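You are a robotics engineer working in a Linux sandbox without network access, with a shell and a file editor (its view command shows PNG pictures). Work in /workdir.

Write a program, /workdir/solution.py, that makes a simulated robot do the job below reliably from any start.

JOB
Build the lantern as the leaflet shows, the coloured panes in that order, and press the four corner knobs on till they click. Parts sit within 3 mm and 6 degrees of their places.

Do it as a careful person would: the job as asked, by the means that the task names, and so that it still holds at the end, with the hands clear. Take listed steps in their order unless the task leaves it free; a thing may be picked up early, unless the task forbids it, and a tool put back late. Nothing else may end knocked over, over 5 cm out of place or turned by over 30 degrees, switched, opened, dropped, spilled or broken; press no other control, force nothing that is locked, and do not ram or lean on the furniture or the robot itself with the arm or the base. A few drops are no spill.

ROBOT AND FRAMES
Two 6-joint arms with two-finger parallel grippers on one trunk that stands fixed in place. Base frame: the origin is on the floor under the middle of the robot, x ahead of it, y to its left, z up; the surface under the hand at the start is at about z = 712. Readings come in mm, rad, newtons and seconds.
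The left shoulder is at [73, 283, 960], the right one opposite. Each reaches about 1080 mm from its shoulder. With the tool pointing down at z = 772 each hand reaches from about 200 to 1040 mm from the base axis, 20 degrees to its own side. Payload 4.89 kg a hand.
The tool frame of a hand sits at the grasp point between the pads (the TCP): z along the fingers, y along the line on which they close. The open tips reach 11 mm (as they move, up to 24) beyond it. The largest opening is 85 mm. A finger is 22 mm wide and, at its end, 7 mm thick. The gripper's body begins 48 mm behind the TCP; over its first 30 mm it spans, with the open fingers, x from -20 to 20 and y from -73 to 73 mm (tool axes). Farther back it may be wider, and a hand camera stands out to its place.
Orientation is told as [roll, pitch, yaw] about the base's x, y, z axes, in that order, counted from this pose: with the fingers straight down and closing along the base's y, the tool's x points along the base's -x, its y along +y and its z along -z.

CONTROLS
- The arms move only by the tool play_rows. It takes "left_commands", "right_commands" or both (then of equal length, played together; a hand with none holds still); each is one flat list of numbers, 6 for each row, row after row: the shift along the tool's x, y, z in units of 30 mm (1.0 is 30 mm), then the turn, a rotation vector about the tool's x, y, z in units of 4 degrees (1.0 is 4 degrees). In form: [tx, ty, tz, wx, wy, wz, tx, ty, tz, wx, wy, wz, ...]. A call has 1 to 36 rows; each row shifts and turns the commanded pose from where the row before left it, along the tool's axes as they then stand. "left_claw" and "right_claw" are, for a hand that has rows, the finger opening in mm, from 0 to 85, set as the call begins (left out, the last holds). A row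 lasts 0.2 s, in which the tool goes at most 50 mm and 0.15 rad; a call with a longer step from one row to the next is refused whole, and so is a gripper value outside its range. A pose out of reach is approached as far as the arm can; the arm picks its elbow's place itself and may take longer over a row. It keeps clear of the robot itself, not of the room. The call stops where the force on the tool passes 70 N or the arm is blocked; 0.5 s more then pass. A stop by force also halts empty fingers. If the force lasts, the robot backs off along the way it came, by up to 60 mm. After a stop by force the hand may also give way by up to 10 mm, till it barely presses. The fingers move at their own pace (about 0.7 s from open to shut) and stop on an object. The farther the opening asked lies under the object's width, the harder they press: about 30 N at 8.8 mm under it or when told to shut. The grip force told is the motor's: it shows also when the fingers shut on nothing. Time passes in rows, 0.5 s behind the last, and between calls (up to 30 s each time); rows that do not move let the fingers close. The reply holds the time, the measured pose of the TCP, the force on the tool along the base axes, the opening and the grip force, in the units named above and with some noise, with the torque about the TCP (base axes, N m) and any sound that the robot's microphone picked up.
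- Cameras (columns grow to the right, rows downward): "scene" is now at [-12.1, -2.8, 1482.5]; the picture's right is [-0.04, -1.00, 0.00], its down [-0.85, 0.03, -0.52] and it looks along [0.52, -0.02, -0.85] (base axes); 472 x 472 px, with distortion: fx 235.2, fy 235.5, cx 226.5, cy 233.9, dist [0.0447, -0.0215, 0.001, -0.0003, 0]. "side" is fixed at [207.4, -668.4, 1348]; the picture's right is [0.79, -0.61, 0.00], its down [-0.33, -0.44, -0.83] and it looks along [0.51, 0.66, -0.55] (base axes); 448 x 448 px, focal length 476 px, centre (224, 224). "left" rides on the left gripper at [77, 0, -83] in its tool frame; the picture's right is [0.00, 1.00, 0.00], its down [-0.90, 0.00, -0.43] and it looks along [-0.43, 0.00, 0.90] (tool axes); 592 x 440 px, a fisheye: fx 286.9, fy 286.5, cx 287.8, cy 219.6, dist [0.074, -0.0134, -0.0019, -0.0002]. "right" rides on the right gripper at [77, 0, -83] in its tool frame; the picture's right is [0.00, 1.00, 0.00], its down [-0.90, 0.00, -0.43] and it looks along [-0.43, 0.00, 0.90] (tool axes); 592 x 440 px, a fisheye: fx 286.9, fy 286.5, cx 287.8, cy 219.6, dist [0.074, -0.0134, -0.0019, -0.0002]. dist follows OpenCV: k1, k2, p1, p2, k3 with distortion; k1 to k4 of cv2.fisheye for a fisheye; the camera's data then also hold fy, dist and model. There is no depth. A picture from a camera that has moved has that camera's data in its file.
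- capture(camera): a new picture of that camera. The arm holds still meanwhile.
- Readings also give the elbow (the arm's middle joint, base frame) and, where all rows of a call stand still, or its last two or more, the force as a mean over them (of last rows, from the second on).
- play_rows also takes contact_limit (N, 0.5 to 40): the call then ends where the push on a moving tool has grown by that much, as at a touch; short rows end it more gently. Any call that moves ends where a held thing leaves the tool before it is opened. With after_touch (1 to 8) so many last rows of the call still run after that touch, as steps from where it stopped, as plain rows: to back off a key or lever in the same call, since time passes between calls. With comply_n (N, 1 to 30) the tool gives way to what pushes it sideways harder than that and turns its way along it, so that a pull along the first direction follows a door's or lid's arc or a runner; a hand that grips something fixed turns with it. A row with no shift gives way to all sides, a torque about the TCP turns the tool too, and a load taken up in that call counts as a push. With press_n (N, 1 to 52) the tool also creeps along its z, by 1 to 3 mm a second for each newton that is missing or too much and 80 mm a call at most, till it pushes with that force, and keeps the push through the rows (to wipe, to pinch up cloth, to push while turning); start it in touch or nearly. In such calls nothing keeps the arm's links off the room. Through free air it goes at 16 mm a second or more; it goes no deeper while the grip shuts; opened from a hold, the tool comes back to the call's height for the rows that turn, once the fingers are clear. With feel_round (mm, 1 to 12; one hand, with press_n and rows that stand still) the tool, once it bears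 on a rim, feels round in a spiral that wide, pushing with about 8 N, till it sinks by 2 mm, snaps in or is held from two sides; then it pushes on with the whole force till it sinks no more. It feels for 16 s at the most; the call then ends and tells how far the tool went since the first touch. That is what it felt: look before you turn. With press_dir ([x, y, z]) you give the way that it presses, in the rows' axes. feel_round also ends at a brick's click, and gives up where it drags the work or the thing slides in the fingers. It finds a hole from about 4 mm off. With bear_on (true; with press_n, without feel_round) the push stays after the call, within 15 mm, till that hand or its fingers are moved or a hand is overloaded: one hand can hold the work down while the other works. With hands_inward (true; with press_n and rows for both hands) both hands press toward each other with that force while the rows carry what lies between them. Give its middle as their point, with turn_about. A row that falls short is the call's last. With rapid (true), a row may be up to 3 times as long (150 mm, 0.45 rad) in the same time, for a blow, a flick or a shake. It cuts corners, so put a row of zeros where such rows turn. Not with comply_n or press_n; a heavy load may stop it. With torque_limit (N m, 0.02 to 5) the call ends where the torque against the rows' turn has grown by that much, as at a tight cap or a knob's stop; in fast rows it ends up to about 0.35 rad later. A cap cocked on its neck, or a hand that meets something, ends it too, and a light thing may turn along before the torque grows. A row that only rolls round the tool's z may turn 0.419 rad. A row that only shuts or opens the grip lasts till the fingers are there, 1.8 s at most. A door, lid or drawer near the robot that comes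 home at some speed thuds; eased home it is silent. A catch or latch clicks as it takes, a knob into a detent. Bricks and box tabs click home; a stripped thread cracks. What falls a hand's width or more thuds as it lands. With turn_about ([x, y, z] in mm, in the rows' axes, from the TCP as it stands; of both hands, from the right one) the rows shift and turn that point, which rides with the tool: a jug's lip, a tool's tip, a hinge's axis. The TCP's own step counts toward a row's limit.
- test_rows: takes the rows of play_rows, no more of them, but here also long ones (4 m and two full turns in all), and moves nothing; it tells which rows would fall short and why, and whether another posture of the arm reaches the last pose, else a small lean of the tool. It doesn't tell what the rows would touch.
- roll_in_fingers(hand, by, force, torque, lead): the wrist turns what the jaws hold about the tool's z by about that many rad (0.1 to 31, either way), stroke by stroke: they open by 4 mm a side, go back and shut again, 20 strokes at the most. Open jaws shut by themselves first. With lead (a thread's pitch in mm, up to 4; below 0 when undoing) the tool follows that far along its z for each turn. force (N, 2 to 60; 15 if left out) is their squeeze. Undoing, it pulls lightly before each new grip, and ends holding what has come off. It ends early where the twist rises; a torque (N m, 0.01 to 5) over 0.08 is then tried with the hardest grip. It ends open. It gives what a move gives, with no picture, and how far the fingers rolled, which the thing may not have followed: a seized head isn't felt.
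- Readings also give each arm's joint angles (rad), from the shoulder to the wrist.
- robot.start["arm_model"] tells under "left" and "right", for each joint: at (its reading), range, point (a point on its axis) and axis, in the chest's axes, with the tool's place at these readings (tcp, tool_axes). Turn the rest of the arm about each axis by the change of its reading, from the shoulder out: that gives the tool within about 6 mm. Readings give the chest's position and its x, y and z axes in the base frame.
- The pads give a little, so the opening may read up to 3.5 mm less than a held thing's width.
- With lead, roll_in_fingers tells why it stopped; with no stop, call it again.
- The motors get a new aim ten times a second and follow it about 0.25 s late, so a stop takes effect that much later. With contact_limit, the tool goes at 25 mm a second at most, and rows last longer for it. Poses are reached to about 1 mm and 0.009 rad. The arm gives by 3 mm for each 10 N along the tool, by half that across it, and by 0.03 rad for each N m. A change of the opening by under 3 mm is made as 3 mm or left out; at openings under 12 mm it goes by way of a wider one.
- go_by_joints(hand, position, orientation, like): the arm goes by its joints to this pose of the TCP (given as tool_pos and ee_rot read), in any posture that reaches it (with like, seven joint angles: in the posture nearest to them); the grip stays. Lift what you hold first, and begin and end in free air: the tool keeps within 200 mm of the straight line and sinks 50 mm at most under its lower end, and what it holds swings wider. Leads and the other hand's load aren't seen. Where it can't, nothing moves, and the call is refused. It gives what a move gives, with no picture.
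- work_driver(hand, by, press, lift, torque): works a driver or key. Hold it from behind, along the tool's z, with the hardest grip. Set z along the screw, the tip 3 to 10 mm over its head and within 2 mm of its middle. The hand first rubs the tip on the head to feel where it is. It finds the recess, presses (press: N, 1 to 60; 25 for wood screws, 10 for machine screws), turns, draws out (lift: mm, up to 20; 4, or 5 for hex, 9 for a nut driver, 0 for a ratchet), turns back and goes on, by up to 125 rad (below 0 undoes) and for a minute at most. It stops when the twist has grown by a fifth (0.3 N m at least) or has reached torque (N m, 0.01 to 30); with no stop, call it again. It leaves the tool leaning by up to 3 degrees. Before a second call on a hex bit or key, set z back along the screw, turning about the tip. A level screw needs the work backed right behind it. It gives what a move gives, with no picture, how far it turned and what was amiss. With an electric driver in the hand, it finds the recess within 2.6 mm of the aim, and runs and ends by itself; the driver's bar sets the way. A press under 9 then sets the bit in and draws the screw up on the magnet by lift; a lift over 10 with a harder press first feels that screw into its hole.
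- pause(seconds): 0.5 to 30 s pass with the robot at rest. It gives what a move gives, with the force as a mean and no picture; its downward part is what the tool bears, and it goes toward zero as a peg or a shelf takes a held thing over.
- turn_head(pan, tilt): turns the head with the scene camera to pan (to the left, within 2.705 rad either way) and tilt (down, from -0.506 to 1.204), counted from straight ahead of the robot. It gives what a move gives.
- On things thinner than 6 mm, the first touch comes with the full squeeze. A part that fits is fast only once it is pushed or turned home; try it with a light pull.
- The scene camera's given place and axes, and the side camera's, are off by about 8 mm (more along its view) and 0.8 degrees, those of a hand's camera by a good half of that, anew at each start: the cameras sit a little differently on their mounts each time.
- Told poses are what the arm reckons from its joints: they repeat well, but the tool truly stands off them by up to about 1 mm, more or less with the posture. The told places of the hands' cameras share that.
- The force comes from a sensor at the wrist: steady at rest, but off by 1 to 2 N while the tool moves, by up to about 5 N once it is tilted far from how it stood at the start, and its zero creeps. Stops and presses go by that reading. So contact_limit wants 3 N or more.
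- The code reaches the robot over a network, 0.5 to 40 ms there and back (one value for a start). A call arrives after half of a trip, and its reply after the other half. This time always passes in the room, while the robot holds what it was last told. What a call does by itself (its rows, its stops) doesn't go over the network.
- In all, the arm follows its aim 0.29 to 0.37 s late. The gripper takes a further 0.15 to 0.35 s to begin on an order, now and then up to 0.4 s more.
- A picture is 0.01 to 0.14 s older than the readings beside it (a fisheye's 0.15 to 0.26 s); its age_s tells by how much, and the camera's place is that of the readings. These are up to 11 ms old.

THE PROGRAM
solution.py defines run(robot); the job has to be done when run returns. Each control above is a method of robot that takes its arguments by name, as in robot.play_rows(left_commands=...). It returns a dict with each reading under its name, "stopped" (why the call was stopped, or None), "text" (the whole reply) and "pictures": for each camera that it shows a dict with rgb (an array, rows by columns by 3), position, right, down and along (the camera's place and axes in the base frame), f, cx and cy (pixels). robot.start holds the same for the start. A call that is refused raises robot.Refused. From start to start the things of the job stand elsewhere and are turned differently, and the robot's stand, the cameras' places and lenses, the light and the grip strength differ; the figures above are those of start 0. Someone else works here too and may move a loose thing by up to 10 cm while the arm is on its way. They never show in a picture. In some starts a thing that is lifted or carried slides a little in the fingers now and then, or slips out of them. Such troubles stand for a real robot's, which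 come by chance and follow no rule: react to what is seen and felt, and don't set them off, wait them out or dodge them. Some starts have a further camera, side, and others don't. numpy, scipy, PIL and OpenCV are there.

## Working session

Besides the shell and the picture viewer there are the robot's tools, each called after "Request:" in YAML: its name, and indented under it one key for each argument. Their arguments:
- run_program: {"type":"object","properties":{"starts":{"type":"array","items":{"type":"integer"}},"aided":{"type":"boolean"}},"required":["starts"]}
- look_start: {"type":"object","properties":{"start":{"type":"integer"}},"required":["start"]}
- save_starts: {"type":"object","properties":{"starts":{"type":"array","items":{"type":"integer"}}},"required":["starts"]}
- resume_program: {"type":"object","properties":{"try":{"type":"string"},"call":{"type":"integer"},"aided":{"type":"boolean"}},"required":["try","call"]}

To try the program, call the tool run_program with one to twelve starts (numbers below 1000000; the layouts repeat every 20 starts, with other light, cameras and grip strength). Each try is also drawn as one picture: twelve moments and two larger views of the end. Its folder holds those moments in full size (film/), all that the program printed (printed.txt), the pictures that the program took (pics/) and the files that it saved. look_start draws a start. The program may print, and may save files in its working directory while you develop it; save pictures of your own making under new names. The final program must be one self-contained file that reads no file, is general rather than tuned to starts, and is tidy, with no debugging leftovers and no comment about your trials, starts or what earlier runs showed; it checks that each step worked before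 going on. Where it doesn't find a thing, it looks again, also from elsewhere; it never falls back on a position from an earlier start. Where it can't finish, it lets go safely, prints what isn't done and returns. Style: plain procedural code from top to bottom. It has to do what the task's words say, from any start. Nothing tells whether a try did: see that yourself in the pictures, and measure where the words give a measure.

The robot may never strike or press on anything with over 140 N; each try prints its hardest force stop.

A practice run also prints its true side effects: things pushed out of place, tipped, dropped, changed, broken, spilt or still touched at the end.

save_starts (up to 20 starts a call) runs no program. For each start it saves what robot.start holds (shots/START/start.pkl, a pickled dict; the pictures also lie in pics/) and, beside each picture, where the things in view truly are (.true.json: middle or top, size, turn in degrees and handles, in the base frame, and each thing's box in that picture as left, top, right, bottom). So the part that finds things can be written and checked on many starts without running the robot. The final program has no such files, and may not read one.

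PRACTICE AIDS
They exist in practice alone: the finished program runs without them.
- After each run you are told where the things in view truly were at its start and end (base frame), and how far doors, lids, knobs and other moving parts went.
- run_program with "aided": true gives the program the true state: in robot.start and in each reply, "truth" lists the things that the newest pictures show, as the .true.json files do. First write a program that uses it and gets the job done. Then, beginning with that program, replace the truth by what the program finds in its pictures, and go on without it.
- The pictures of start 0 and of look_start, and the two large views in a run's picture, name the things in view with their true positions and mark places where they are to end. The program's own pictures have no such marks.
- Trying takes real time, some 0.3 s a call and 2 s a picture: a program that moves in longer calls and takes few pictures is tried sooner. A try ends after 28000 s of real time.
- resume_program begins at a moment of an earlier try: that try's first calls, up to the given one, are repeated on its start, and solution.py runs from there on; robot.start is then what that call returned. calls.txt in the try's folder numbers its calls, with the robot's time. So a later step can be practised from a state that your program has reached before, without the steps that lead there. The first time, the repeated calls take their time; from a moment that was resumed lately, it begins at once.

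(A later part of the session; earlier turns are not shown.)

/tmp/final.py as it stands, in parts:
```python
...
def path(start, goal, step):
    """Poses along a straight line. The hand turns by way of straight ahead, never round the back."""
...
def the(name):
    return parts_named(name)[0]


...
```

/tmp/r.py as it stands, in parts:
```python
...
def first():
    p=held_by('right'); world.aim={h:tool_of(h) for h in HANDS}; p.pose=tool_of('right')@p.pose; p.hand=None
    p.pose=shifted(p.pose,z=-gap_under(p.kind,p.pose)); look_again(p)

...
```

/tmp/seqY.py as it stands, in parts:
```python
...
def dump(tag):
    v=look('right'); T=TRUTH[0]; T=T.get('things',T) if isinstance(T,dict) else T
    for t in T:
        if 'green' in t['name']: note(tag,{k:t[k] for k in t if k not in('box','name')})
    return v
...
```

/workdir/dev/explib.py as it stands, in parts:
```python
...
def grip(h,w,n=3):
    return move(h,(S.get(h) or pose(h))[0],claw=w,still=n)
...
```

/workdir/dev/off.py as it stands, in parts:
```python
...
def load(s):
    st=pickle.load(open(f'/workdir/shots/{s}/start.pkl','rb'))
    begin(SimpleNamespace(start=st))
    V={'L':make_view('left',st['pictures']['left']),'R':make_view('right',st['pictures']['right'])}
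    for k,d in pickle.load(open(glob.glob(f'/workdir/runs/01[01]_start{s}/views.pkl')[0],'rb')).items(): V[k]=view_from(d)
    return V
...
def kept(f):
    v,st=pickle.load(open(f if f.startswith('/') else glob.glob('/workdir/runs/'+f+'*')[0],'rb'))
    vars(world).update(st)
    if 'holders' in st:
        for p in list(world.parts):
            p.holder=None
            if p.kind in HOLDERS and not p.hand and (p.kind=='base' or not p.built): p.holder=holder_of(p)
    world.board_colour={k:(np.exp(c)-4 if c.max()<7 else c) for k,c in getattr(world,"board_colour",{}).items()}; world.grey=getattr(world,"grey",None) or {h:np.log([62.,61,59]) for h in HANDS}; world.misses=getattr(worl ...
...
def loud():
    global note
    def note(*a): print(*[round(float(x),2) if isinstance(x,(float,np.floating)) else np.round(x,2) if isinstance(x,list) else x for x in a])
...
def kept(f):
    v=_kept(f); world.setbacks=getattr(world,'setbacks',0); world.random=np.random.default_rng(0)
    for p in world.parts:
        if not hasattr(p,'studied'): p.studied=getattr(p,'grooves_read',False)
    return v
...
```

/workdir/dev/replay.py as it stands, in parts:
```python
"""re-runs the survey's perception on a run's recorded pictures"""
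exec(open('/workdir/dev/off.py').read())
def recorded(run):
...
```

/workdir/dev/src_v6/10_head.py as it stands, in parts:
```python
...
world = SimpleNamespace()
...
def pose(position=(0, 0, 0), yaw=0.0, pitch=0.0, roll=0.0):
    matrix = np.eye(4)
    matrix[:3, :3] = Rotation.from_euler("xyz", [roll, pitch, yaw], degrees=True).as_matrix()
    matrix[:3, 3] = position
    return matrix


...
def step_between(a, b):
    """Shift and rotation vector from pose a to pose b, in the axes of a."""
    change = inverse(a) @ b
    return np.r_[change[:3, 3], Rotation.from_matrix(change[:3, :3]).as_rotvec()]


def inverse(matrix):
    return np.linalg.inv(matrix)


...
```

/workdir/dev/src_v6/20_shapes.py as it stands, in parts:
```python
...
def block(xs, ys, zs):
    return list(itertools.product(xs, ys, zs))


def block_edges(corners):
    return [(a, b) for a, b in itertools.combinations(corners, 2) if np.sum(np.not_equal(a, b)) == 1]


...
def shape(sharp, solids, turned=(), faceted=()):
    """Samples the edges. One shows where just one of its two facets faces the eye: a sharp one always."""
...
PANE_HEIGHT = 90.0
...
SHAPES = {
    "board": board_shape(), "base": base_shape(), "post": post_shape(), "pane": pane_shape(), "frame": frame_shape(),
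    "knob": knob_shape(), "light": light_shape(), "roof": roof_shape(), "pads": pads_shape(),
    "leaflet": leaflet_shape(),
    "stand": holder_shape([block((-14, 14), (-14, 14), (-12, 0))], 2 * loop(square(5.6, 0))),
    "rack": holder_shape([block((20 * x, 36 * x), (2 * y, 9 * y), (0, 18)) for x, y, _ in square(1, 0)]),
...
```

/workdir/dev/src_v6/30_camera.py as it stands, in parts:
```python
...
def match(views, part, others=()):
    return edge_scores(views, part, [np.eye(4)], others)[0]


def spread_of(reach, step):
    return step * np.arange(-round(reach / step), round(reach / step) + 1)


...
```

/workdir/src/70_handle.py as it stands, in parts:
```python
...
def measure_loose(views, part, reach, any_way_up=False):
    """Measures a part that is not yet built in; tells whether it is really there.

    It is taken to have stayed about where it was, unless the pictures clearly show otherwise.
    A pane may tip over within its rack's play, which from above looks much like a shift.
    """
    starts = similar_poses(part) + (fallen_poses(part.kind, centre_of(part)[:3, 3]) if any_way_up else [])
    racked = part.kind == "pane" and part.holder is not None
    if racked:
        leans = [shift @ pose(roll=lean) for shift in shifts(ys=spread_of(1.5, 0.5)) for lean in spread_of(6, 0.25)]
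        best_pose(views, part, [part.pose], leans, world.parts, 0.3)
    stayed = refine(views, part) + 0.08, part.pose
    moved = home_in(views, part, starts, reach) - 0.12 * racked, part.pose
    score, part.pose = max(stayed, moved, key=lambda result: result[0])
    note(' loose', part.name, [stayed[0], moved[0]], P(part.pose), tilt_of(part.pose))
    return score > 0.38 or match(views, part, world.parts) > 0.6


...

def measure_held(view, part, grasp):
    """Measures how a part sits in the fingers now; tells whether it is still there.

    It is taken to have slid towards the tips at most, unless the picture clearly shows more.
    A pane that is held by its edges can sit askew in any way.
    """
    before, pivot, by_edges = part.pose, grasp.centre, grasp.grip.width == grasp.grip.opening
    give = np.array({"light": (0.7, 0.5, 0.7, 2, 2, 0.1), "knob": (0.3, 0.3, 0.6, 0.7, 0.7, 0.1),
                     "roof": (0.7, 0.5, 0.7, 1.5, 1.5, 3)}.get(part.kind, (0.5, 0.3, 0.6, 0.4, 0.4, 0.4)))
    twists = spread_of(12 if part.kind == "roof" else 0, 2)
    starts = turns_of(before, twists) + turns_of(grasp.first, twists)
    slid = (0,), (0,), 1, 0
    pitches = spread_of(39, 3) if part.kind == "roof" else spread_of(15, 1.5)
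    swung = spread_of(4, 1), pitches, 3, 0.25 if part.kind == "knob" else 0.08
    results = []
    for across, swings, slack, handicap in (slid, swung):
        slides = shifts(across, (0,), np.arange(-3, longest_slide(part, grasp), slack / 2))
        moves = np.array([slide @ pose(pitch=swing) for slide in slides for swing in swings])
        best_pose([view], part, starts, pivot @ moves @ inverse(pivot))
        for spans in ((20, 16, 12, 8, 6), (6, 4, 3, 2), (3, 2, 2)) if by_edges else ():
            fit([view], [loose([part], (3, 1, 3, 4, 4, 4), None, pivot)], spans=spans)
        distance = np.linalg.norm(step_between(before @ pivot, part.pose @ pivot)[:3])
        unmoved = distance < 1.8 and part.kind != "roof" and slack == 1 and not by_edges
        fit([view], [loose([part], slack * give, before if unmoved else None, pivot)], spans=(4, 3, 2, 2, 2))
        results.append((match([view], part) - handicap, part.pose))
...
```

```bash
cd /workdir && cat > /tmp/v5.py <<'E'
import sys
exec(open('/workdir/dev/off.py').read())
half=int(sys.argv[1]); width_of=lambda h:2.8
body=block((-42.5,42.5),(-1.5,1.5),(0,PANE_HEIGHT)); edges=block_edges(body); ends=[(a,b) for a,b in edges if a[1]!=b[1]]
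SH={k:shape(edges+k*ends,[body]) for k in (5,11,17)}
src=open('/workdir/src/70_handle.py').read(); import ast
fn=[ast.get_source_segment(src,n) for n in ast.parse(src).body if isinstance(n,ast.FunctionDef) and n.name=='measure_held'][0]
def variant(h):
    g=fn.replace('def measure_held','def mh').replace('in (slid, swung):',f'in (slid, swung, (spread_of(12, 1), (0,), 3, {h})):'); d={}; exec(g,globals(),d); return d['mh']
V=[('cur',5,measure_held),('k11',11,measure_held),('k5+x',5,variant(0.05)),('k11+x',11,variant(0.05)),('k17+x',17,variant(0.05))]
bad=['081_start252/k762','081_start252/k764','081_start252/k787','081_start247/k410','072_start224/k279','072_start221/k508','072_start221/k521']
fs=sorted(glob.glob('/workdir/runs/0[678]*/k*pane_a.pkl')); rng=np.random.default_rng(0); rng.shuffle(fs)
jobs=[(b,0) for b in bad]+[(f,o) for f in fs[:26] for o in (0,9,-9)]
out=[]
for f,off in jobs[half::2]:
    v=kept(f); p=next((q for q in world.parts if q.hand),None)
    if p is None or p.grasp is None or p.grasp.grip.width!=3: continue
    g=p.grasp; ref=p.pose.copy() if f not in bad else g.first.copy(); first=g.first.copy(); row=[]
    for n,k,m in V:
        SHAPES['pane']=SH[k]; g.first=first@pose((off,0,0)); p.pose=g.first.copy(); m(v,p,g)
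        e=step_between(ref@pose((0,0,0)),p.pose); row.append((e[0],e[2],np.degrees(e[4])))
    out.append((f,off,row))
    if f in bad: print(f,np.round(row,1).tolist(),flush=True)
pickle.dump(out,open(f'/tmp/v5_{half}.pkl','wb'))
E
cat > /tmp/v5s.py <<'E'
import pickle,numpy as np
np.set_printoptions(precision=2,suppress=True,linewidth=170)
o=sum((pickle.load(open(f'/tmp/v5_{h}.pkl','rb')) for h in (0,1)),[])
for off in (0,9,-9):
    A=np.array([r[2] for r in o if r[1]==off and r[0].startswith('/')])
    print(off,len(A),'bad share per variant',((abs(A[:,:,0])>1.2)|(abs(A[:,:,1])>3)).mean(0),'median|x|',np.median(abs(A[:,:,0]),0))
E
time ( (timeout 500 python3 /tmp/v5.py 0 2>&1 | tail -5 > /tmp/o0.txt &) ; timeout 500 python3 /tmp/v5.py 1 2>&1 | tail -5; sleep 10 ); cat /tmp/o0.txt; python3 /tmp/v5s.py
```

```text
081_start252/k764 [[-0.0, 0.3, 0.0], [-19.2, 5.4, 13.5], [-9.4, -2.0, 0.3], [-9.4, -2.0, 0.3], [-19.2, 3.4, 14.1]]
081_start247/k410 [[-0.1, 20.9, -0.0], [-0.1, 20.9, -0.0], [-0.1, 20.9, -0.0], [-0.1, 20.9, -0.0], [-0.1, 20.9, -0.0]]
072_start221/k508 [[-0.4, -4.0, -0.1], [-4.9, -1.5, 1.7], [-0.4, -4.0, -0.1], [-4.9, -1.5, 1.7], [-3.6, 1.6, 0.3]]
081_start252/k762 [[0.3, -4.7, -0.1], [0.1, -4.5, -0.1], [-9.3, -2.3, 0.3], [-9.3, -2.3, 0.3], [-22.7, 5.7, 15.2]]
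081_start252/k787 [[-19.1, 3.5, 14.0], [-19.1, 3.5, 14.0], [-9.5, -1.9, 0.5], [-9.5, -1.9, 0.5], [-19.1, 3.5, 14.0]]
072_start224/k279 [[-4.0, -20.2, 0.4], [-4.5, -16.8, 0.1], [-4.0, -20.2, 0.4], [-4.5, -16.8, 0.1], [-4.5, -16.8, 0.1]]
072_start221/k521 [[-0.1, -4.2, -0.1], [-2.4, -5.3, 1.4], [-0.1, -4.2, -0.1], [-2.4, -5.3, 1.4], [-0.4, -14.5, 0.2]]
0 20 bad share per variant [0.1  0.15 0.15 0.15 0.15] median|x| [0.   0.02 0.   0.02 0.03]
9 20 bad share per variant [0.8  0.8  0.3  0.25 0.25] median|x| [5.94 5.94 0.05 0.05 0.05]
-9 20 bad share per variant [0.35 0.45 0.15 0.2  0.25] median|x| [0.58 0.72 0.03 0.05 0.13]
real	1m0.127s
user	0m45.577s
sys	0m2.358s
```

```bash
cd /workdir && cat > /tmp/v6.py <<'E'
import sys
exec(open('/workdir/dev/off.py').read())
half=int(sys.argv[1]); width_of=lambda h:2.8
src=open('/workdir/src/70_handle.py').read(); import ast
fn=[ast.get_source_segment(src,n) for n in ast.parse(src).body if isinstance(n,ast.FunctionDef) and n.name=='measure_held'][0]
g=fn.replace('def measure_held','def mh').replace('in (slid, swung):','in (slid, swung, (spread_of(12, 1), (0,), 3, 0)):').replace("    score, part.pose = max(","    return results\n    score, part.pose = max("); exec(g)
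fs=sorted(glob.glob('/workdir/runs/0[2-8]*/k*pane_a.pkl')); out=[]
for f in fs[half::2]:
    try:
        v=kept(f); p=next((q for q in world.parts if q.hand),None); g=p.grasp
        if g.grip.width!=3: continue
        if not hasattr(g,'first'): g.first=inverse(g.tool)
        p.pose=g.first.copy(); r=mh(v,p,g)
    except Exception as e: continue
    out.append((f[14:],[(s,*step_between(g.first,q)[[0,2]],np.degrees(step_between(g.first,q)[4])) for s,q in r]))
pickle.dump(out,open(f'/tmp/v6_{half}.pkl','wb'))
E
cat > /tmp/v6s.py <<'E'
import pickle,numpy as np
np.set_printoptions(precision=2,suppress=True,linewidth=170)
o=sorted(sum((pickle.load(open(f'/tmp/v6_{h}.pkl','rb')) for h in (0,1)),[])); print(len(o)); n=0
for f,r in o:
    r=np.array(r); b=r[:2][r[:2,0].argmax()]; gain=r[2,0]-b[0]
    if gain>0.03 and (abs(r[2,1]-b[1])>0.8 or abs(r[2,2]-b[2])>2.5): print(f[:-11],'gain %.2f'%gain,'cur',b,'new',r[2]); n+=1
print(n)
E
time ( (timeout 500 python3 /tmp/v6.py 0 2>&1 | tail -5 > /tmp/o0.txt &) ; timeout 500 python3 /tmp/v6.py 1 2>&1 | tail -5; sleep 10 ); cat /tmp/o0.txt; python3 /tmp/v6s.py
```

```text
540
022_start42/k260_red gain 0.07 cur [ 0.65  0.39 -7.52 -0.18] new [ 0.72  2.52 -1.46  0.25]
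022_start42/k262_red gain 0.05 cur [ 0.69  1.06 -7.53 -0.51] new [ 0.74  2.56 -1.23  0.31]
022_start43/k256_red gain 0.10 cur [  0.64   6.58 -19.74  -3.22] new [ 0.73  7.72 -0.39 -0.03]
022_start44/k373_green gain 0.06 cur [ 0.36 -0.03 -9.73  0.07] new [  0.42   0.79 -14.28   0.55]
022_start44/k456_red gain 0.06 cur [ 0.72 -0.86 -3.13  0.51] new [ 0.78 -1.46  0.04  0.13]
022_start46/k260_red gain 0.07 cur [ 0.74  0.15 -9.87 -0.13] new [ 0.81 -0.47 -6.6  -0.56]
022_start46/k262_red gain 0.07 cur [  0.77   0.09 -10.19  -0.03] new [ 0.84 -0.58 -6.59 -0.51]
022_start47/k176_blue gain 0.06 cur [ 0.81  0.01 -0.17  0.06] new [ 0.87  1.27 -0.88 -0.13]
027_start53/k367_yellow gain 0.09 cur [ 0.74 -2.82 -3.38 -1.33] new [ 0.83 -7.46 -0.96  0.58]
027_start55/k227_yellow gain 0.04 cur [ 0.84  0.59  2.53 -0.42] new [ 0.88  1.16 -0.26 -0.02]
027_start55/k229_yellow gain 0.07 cur [ 0.85 -0.27  0.05  0.26] new [ 0.92  1.35 -0.88  0.02]
027_start58/k253_blue gain 0.04 cur [ 0.85 -0.26 -0.17  0.45] new [ 0.89  1.36 -1.03 -0.16]
027_start58/k330_red gain 0.04 cur [ 0.76  0.09 -0.34  0.15] new [ 0.8   1.05 -1.08 -0.15]
028_start57/k201_blue gain 0.08 cur [ 0.78 -0.3  -0.38  0.26] new [ 0.86  1.12 -1.27  0.21]
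028_start57/k227_green gain 0.05 cur [ 0.69 -0.51  0.03  0.21] new [ 0.74  1.39 -1.16  0.38]
028_start58/k319_blue gain 0.05 cur [ 0.82 -0.78 -0.04  0.68] new [ 0.87  1.53 -1.23 -0.2 ]
028_start58/k342_green gain 0.08 cur [0.7  0.02 0.1  0.22] new [ 0.77  1.75 -0.78 -0.43]
028_start58/k344_green gain 0.05 cur [ 0.72 -0.48  0.32  0.42] new [ 0.77  1.86 -0.75 -0.49]
028_start58/k369_yellow gain 0.08 cur [ 0.82 -0.28 -0.28  0.48] new [ 0.9   1.44 -1.22 -0.16]
028_start58/k390_red gain 0.07 cur [ 0.73  0.03 -0.18  0.07] new [ 0.8   1.75 -1.08 -0.58]
028_start58/k392_red gain 0.09 cur [ 0.71  0.08 -0.09  0.02] new [ 0.8   1.76 -0.96 -0.6 ]
028_start72/k222_green gain 0.03 cur [0.71 0.16 0.39 0.28] new [ 0.75  1.42 -0.26 -0.18]
035_start106/k233_yellow gain 0.06 cur [ 0.77  0.16  1.75 -0.16] new [ 0.83 -1.7  -1.35  0.  ]
035_start90/k235_yellow gain 0.06 cur [0.87 0.01 0.04 0.29] new [ 0.92  1.16 -0.55 -0.17]
035_start90/k258_red gain 0.04 cur [ 0.79  0.07 -0.12  0.09] new [ 0.83  1.01 -0.61 -0.29]
035_start91/k194_blue gain 0.03 cur [0.87 0.05 0.21 0.35] new [ 0.9   1.28 -0.46 -0.09]
035_start91/k275_red gain 0.06 cur [ 0.69  2.52  0.28 -0.83] new [ 0.74  1.17  0.97 -0.29]
035_start96/k176_blue gain 0.15 cur [ 0.71  0.3  -5.23 -0.04] new [ 0.86  6.01 -1.66 -0.07]
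035_start96/k178_blue gain 0.13 cur [ 0.73  1.77 -3.8   1.78] new [ 0.86  6.17 -1.56 -0.12]
035_start96/k202_green gain 0.07 cur [ 0.69 -0.28 -0.11  0.26] new [ 0.77  1.99 -1.31 -0.62]
035_start96/k229_yellow gain 0.07 cur [ 0.83 -0.03  0.15  0.37] new [ 0.89  1.59 -0.69 -0.24]
043_start106/k2200_blue gain 0.07 cur [ 0.72  0.22  0.13 -0.27] new [ 0.79  1.76 -0.6  -0.86]
044_start106/k274_yellow gain 0.06 cur [ 0.79 -0.39  2.2   0.18] new [ 0.85 -0.96 -0.45 -0.21]
045_start106/k418_green gain 0.09 cur [ 0.63  1.48 -5.2  -4.01] new [ 0.72 -8.41 -0.28  0.1 ]
045_start106/k420_green gain 0.10 cur [ 0.63  1.52 -5.15 -4.07] new [ 0.73 -8.77 -0.05  0.21]
045_start106/k431_green gain 0.08 cur [ 0.64 -0.52 -4.4  -2.76] new [ 0.72 -9.17  0.01  0.78]
045_start106/k433_green gain 0.09 cur [ 0.64 -0.91 -4.38 -2.54] new [ 0.73 -9.13 -0.18  0.81]
045_start106/k443_green gain 0.07 cur [  0.62  -0.17 -16.4    0.07] new [ 0.69 -7.44 -1.44  0.39]
045_start106/k445_green gain 0.03 cur [ 0.61  3.63 -0.26 -5.72] new [  0.64 -10.26   3.73   0.66]
062_start132/k250_blue gain 0.04 cur [ 0.84 -0.13 -0.02  0.5 ] new [ 0.88  1.38 -0.87 -0.06]
062_start132/k252_blue gain 0.07 cur [ 0.81 -0.17 -0.03  0.52] new [ 0.87  1.37 -0.9  -0.05]
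062_start132/k303_yellow gain 0.06 cur [0.86 0.12 0.17 0.38] new [ 0.92  1.51 -0.59 -0.16]
063_start5026/k200_blue gain 0.13 cur [ 0.71  1.23 -0.24  1.17] new [ 0.83  3.95 -1.59  0.22]
063_start5026/k222_green gain 0.03 cur [0.61 0.07 2.97 0.05] new [ 0.64  1.45  2.13 -0.41]
063_start5026/k224_green gain 0.12 cur [ 0.61 -0.64  0.49  1.04] new [ 0.73  2.15 -0.91  0.04]
065_start200/k332_green gain 0.07 cur [ 0.74 -0.04 -0.14  0.02] new [0.81 2.11 0.25 0.1 ]
065_start200/k334_green gain 0.07 cur [ 0.74 -0.25 -0.21  0.07] new [0.81 2.28 0.31 0.06]
065_start200/k369_green gain 0.07 cur [ 0.73  0.17  0.37 -0.37] new [ 0.8  -1.76 -0.71 -0.01]
065_start213/k357_red gain 0.07 cur [0.71 0.02 0.5  0.13] new [0.78 2.85 0.85 0.29]
065_start213/k408_red gain 0.04 cur [ 0.81 -0.11 -0.02 -0.08] new [ 0.85 -0.98 -0.53  0.23]
072_start221/k208_blue gain 0.06 cur [ 0.65  6.1   2.48 -8.88] new [ 0.72 12.07 14.92  0.19]
072_start221/k210_blue gain 0.19 cur [ 0.6   1.55  1.25 -0.16] new [ 0.79  3.13  6.53 -0.43]
072_start221/k268_blue gain 0.08 cur [ 0.64  0.19 -3.58 -0.24] new [ 0.72 -9.19 -9.6  -0.72]
072_start221/k479_green gain 0.09 cur [ 0.82 -1.98  6.03 15.16] new [0.91 2.15 6.53 0.05]
072_start221/k481_green gain 0.07 cur [ 0.83 -2.05  4.99 12.04] new [0.9  2.13 6.68 0.04]
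072_start221/k568_red gain 0.06 cur [ 0.74 -0.5  -0.74  0.36] new [ 0.8   0.89 -1.78 -0.09]
072_start222/k258_blue gain 0.10 cur [ 0.56  0.87 -0.92  0.88] new [0.66 1.46 7.17 0.69]
072_start224/k277_green gain 0.08 cur [  0.66   0.4  -21.67  -0.16] new [  0.73  -2.95 -20.99  -0.07]
072_start227/k494_yellow gain 0.04 cur [ 0.89 -0.16  0.14  0.07] new [ 0.93 -1.51 -0.55  0.6 ]
072_start227/k496_yellow gain 0.04 cur [ 0.88 -0.21  0.14  0.09] new [ 0.92 -1.54 -0.54  0.61]
072_start228/k351_green gain 0.09 cur [ 0.65 -0.21 -0.06  0.02] new [ 0.74 -2.44 -1.27 -0.13]
072_start228/k353_green gain 0.07 cur [ 0.68 -0.44 -0.04 -0.01] new [ 0.75 -2.35 -1.09 -0.21]
072_start228/k415_red gain 0.09 cur [ 0.74 -0.06  0.21 -0.05] new [ 0.83 -2.57 -0.33  0.73]
081_start241/k278_green gain 0.04 cur [ 0.76 -0.31 -2.49 -0.16] new [ 0.8  -1.24 -1.83  0.14]
081_start241/k280_green gain 0.05 cur [ 0.75 -0.06 -2.6  -0.26] new [ 0.81 -1.47 -1.75  0.24]
081_start244/k717_red gain 0.04 cur [ 0.72 -0.23 -3.42  0.13] new [ 0.76  0.71 -8.58  0.92]
081_start252/k762_red gain 0.12 cur [ 0.59  0.27 -4.66 -0.07] new [ 0.71 -9.3  -2.3   0.31]
081_start252/k764_red gain 0.19 cur [ 0.51 -0.05  0.26  0.04] new [ 0.69 -9.35 -2.    0.26]
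081_start252/k785_red gain 0.11 cur [ 0.59 -0.06 -8.44  0.02] new [ 0.7  -6.98 -3.24 -0.64]
081_start252/k787_red gain 0.18 cur [  0.52 -19.09   3.45  14.04] new [ 0.69 -9.52 -1.88  0.47]
081_start257/k398_yellow gain 0.04 cur [ 0.88  0.14 -0.37  0.16] new [ 0.91  1.08 -0.92 -0.2 ]
71
real	1m56.729s
user	1m33.578s
sys	0m6.477s
```

```bash
cd /workdir && cat > /tmp/v7.py <<'E'
import pickle,numpy as np,re,glob
exec(open('/workdir/dev/off.py').read())
o=sorted(sum((pickle.load(open(f'/tmp/v6_{h}.pkl','rb')) for h in (0,1)),[]))
for f,r in o:
    r=np.array(r); b=r[:2][r[:2,0].argmax()]; gain=r[2,0]-b[0]; run,k=f.split('/'); c=int(re.match(r'k(\d+)',k).group(1))
    if gain<0.045 or abs(r[2,1]-b[1])<1.2 or abs(r[2,2])>4 or run<'027': continue
    L=[l for l in open(f'runs/{run}/log.txt') if re.match(r'\[\d+\]',l) and c<int(l[1:l.index(']')])<c+45]
    if ' held ' in L[0]: continue
    v,st=pickle.load(open('runs/'+f,'rb')); p=next(q for q in st['parts'] if q.hand); ax=(v.tool@p.pose)[:2,0]
    used=step_between(getattr(p.grasp,'first',inverse(p.grasp.tool)),p.pose)[0]; pr=[]
    for l in L:
        if 'probe' in l:
            a=[float(x) for x in re.findall(r'\[([^\]]*)\]',l)[2].split()]; pr.append((round(float(ax@a[:2]),1),a[2]))
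        elif 'seated' in l:
            g=re.findall(r'\[([^\]]*)\]',l); a=[float(x) for x in g[1].split()]; F=[float(x) for x in g[2].split()]; pr.append(('seat',round(float(ax@a[:2]),1),'F',round(float(ax@F[:2]),1))); break
        elif ' held ' in l: break
    print(run,k[:9],'new-used %.1f'%(r[2,1]-used),pr)
E
python3 /tmp/v7.py
```

```text
027_start55 k229_yell new-used 1.6 [(0.3, 1.67), (0.2, 2.07), (-0.3, -5.63), ('seat', -0.1, 'F', 0.1)]
028_start57 k227_gree new-used -0.0 [(0.2, -5.25), ('seat', 1.0, 'F', 0.1)]
028_start58 k319_blue new-used -0.0 [(0.2, -5.02), ('seat', -0.4, 'F', 0.6)]
028_start58 k344_gree new-used 2.5 [(0.2, -5.24), ('seat', 0.2, 'F', -0.7)]
028_start58 k369_yell new-used 0.3 [(-0.0, -4.95), ('seat', -0.3, 'F', -0.3)]
028_start58 k392_red_ new-used 1.6 [(0.7, -4.44), ('seat', -0.8, 'F', -0.5)]
035_start91 k275_red_ new-used -1.3 [(-0.2, -3.99), ('seat', 0.6, 'F', 0.1)]
035_start96 k178_blue new-used 5.8 [(0.0, -6.12), ('seat', -2.3, 'F', -3.5)]
035_start96 k229_yell new-used 0.2 [(-0.4, -5.21), ('seat', -0.8, 'F', -0.8)]
045_start106 k420_gree new-used -10.3 [(0.5, -5.94), ('seat', 0.8, 'F', -0.5)]
045_start106 k433_gree new-used -10.5 [(0.0, -5.04), ('seat', -0.7, 'F', 0.2)]
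062_start132 k252_blue new-used 1.7 [(-0.3, -4.68), ('seat', -0.1, 'F', -1.4)]
062_start132 k303_yell new-used -0.0 [(0.4, -5.33), ('seat', 0.6, 'F', -0.4)]
063_start5026 k200_blue new-used 0.8 [(-0.2, -4.33), ('seat', -0.8, 'F', 1.0)]
063_start5026 k224_gree new-used 2.8 [(0.1, -5.84), ('seat', 0.2, 'F', -1.4)]
065_start200 k334_gree new-used 2.3 [(-0.6, 0.46), (0.5, 0.46), (0.6, -4.94), ('seat', 1.2, 'F', 1.5)]
065_start200 k369_gree new-used -0.0 [(-0.7, -5.89), ('seat', -0.7, 'F', -0.7)]
072_start228 k353_gree new-used -1.8 [(-0.2, 1.44), (-0.1, -0.06), (0.9, -0.25), (-0.1, 1.04), (-0.4, -5.36), ('seat', -0.1, 'F', 1.4)]
072_start228 k415_red_ new-used 0.1 [(0.2, -4.57), ('seat', 0.3, 'F', 0.8)]
081_start241 k280_gree new-used -0.2 [(0.1, -5.55), ('seat', -0.1, 'F', 0.1)]
081_start252 k764_red_ new-used -9.6 [(-0.3, 9.08), (-0.0, 8.99), (0.3, 9.29), (-0.7, 9.09), (1.2, 8.99)]
081_start252 k787_red_ new-used -3.1 [(0.3, -4.35), ('seat', 2.7, 'F', 1.3)]
```

```bash
cd /workdir && python3 - <<'E'
p='src/70_handle.py'; s=open(p).read()
def sub(a,b):
    global s
    assert s.count(a)==1,a; s=s.replace(a,b)
sub('''    A pane that is held by its edges can sit askew in any way.
''','''    A pane may have been gripped off its middle, and one that is held by its edges can sit askew in any way.
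''')
sub('''    results = []
    for across, swings, slack, handicap in (slid, swung):
''','''    off_middle = spread_of(12, 1), (0,), 3, 0.07
    results = []
    for across, swings, slack, handicap in (slid, swung, off_middle) if part.kind == "pane" else (slid, swung):
''')
open(p,'w').write(s)
E
python3 dev/final.py solution.py && cp solution.py dev/final_v7.py && rm -rf dev/src_v7 && cp -r src dev/src_v7 && md5sum solution.py && diff dev/final_v6.py solution.py
cat > /tmp/v8.py <<'E'
exec(open('/workdir/dev/off.py').read()); loud(); width_of=lambda h:2.8
for f in ('081_start252/k749','072_start236/k404','062_start132/k265'):
    v=kept(f); n=os.path.basename(glob.glob('/workdir/runs/'+f+'*')[0])[5:-6].replace('_',' '); measure_loose([v],the(n),8)
first=None
for f in ('081_start252/k762','081_start252/k764','081_start255/k3'):
    f=[g for g in sorted(glob.glob('/workdir/runs/'+f+'*pane_a.pkl'))][0]; v=kept(f); p=next(q for q in world.parts if q.hand); p.pose=p.grasp.first; measure_held(v,p,p.grasp)
E
python3 /tmp/v8.py; grep -nE "note\(|keep\(|mark\(|open\(|pickle|truth" solution.py
```

```text
unused top: {'_', 'run'}
shadows in shifted {'x', 'y'}
shadows in square {'x', 'y'}
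shadows in circle {'x', 'y'}
shadows in board_shape {'_', 'x', 'y'}
shadows in base_shape {'x', 'y'}
shadows in post_shape {'x', 'y'}
shadows in frame_shape {'x', 'y'}
shadows in pads_shape {'side'}
shadows in surface_points {'_'}
shadows in part_points {'point'}
shadows in new_part {'name'}
shadows in gripper_solids {'side'}
shadows in camera_pose {'_'}
shadows in bearing {'x', 'point', 'y'}
shadows in wrist_joints {'side', '_', 'x', 'y'}
shadows in parts_named {'name'}
shadows in the {'name'}
shadows in is_missing {'name'}
shadows in tint {'name'}
shadows in patches {'name'}
shadows in turn_to_grooves {'_', 'x', 'y'}
shadows in coloured_poses {'name'}
shadows in home_in {'_'}
shadows in holder_of {'name'}
shadows in candidates {'name'}
shadows in stray_patches {'name'}
shadows in find_close {'_', 'name'}
shadows in hand_points {'point'}
shadows in height_maps {'_'}
shadows in grasps_of {'_', 'x', 'point'}
shadows in park {'_'}
shadows in calibrate {'_'}
shadows in survey {'x', 'y', 'name'}
shadows in add_missing {'name'}
shadows in nearest_hand {'point'}
shadows in inspect {'name'}
shadows in search {'_', 'name'}
shadows in longest_slide {'x', 'y'}
shadows in nudge {'x', 'y'}
shadows in hover_over {'_'}
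shadows in take {'_', 'x'}
shadows in feel_in {'_'}
shadows in ways_out {'_'}
shadows in pushing_poses {'_'}
shadows in shove {'_'}
shadows in press_knob {'_'}
shadows in spare_parts {'name'}
shadows in install {'name'}
shadows in vacant {'name'}
shadows in next_post {'_', 'x', 'y'}
shadows in next_knob {'x', 'y'}
shadows in build {'_', 'name'}
shadows in look_over {'_'}
shadows in run {'name'}
2227 lines; over 120: 0 over 130: 0 max 120
a8e24368ffe04da75cd3e7326149e7b5  solution.py
1116c1116,1117
<     "post": [Grip(block((0,), (0,), (76, 60, 44, 28, 12)), (8, 6.5), 6, 18.0, 30, 0, QUARTERS, SLANTS)],
---
>     "post": [Grip(block((0,), (0,), (76, 60, 44, 28, 12)), (8, 6.5), 6, 18.0, 30, 0, QUARTERS, SLANTS),
>              Grip(block((0,), (0,), (90, 2)), (7, 4), 0, 18.0, 25, 0, QUARTERS, SLANTS)],
1509c1510,1511
<         best_pose(views, part, [part.pose], [pose(roll=lean) for lean in spread_of(6, 0.25)], world.parts)
---
>         leans = [shift @ pose(roll=lean) for shift in shifts(ys=spread_of(1.5, 0.5)) for lean in spread_of(6, 0.25)]
>         best_pose(views, part, [part.pose], leans, world.parts, 0.3)
1527c1529
<     A pane that is held by its edges can sit askew in any way.
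---
>     A pane may have been gripped off its middle, and one that is held by its edges can sit askew in any way.
1536a1539
>     off_middle = spread_of(12, 1), (0,), 3, 0.07
1538c1541
<     for across, swings, slack, handicap in (slid, swung):
---
>     for across, swings, slack, handicap in (slid, swung, off_middle) if part.kind == "pane" else (slid, swung):
1848,1849c1851,1856
< def ways_out(points, heights):
<     """Level shifts along which nothing is in the way of a part's points, those to the least crowded places first.
---
> def pickups_at(part, place):
>     known, part.pose = part.pose, place
>     ways = pickups(part)
>     part.pose = known
>     return ways
> 
1851c1858,1861
<     What leans on the leaflet may have to go a long way along it.
---
> def ways_out(part, heights):
>     """Level shifts along which nothing is in a part's way, those to roomy places where it can be taken first.
> 
>     It may slide along other things. What leans on the leaflet may have to go a long way along it.
1853,1854c1863,1866
<     crowding, leaflet = cv2.GaussianBlur(np.minimum(heights - TABLE_Z, 110), (0, 0), 15), the("leaflet").pose
<     ways = [way for length in (15, 30, 55) for way in np.array(circle(length, 0, count=16))]
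---
>     points, leaflet = carry(part.pose, part_points(part.kind)), the("leaflet").pose
>     crowding = cv2.GaussianBlur(np.minimum(heights - TABLE_Z, 110), (0, 0), 15)
>     bare = cv2.erode(heights, np.ones((5, 5)))
>     ways = [way for length in (15, 30, 55, 85) for way in np.array(circle(length, 0, count=16))]
1860c1872,1876
<         return under(heights, points + shift) > points[:, 2] + 2
---
>         return under(bare, points + shift) > points[:, 2] + 2
> 
>     def drawback(way):
>         freedom = min(12, len(pickups_at(part, shifted(part.pose, *way))))
>         return under(crowding, points + way).mean() - freedom + world.random.normal(0, 2)
1863c1879
<     return sorted(ways, key=lambda way: under(crowding, points + way).mean() + world.random.normal(0, 2))
---
>     return sorted(ways, key=drawback)
1874c1890
<         for turn, lean in itertools.product(QUARTERS, (0, 8, -8, 16, -16, 30, -30)):
---
>         for turn, lean in itertools.product(QUARTERS, (0, 8, -8, 16, -16, 30, -30, 45, -45)):
1886c1902
<     for way in ways_out(points, maps[0]):
---
>     for way in ways_out(part, maps[0]):
 loose red pane [0.71 0.57] [ 731.66 -402.79  717.99   -3.47   -0.23   90.13] 3.48
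 loose yellow pane [0.84 0.49] [ 659.12 -319.74  717.93    3.79    0.04   90.06] 3.79
 loose green pane [0.71 0.52] [ 730.02 -270.99  717.91   -2.05   -0.05   90.06] 2.05
 held red pane 0.64 [0.59 0.48 0.64] [ 7.75  0.58  2.14 -0.24  0.31  0.29]
 held red pane 0.62 [0.51 0.5  0.62] [ 7.87  0.48  1.84 -0.18  0.26  0.24]
 held blue pane 0.86 [0.86 0.78 0.79] [ 0.71 -0.04  0.71  0.01  0.17 -0.06]
```

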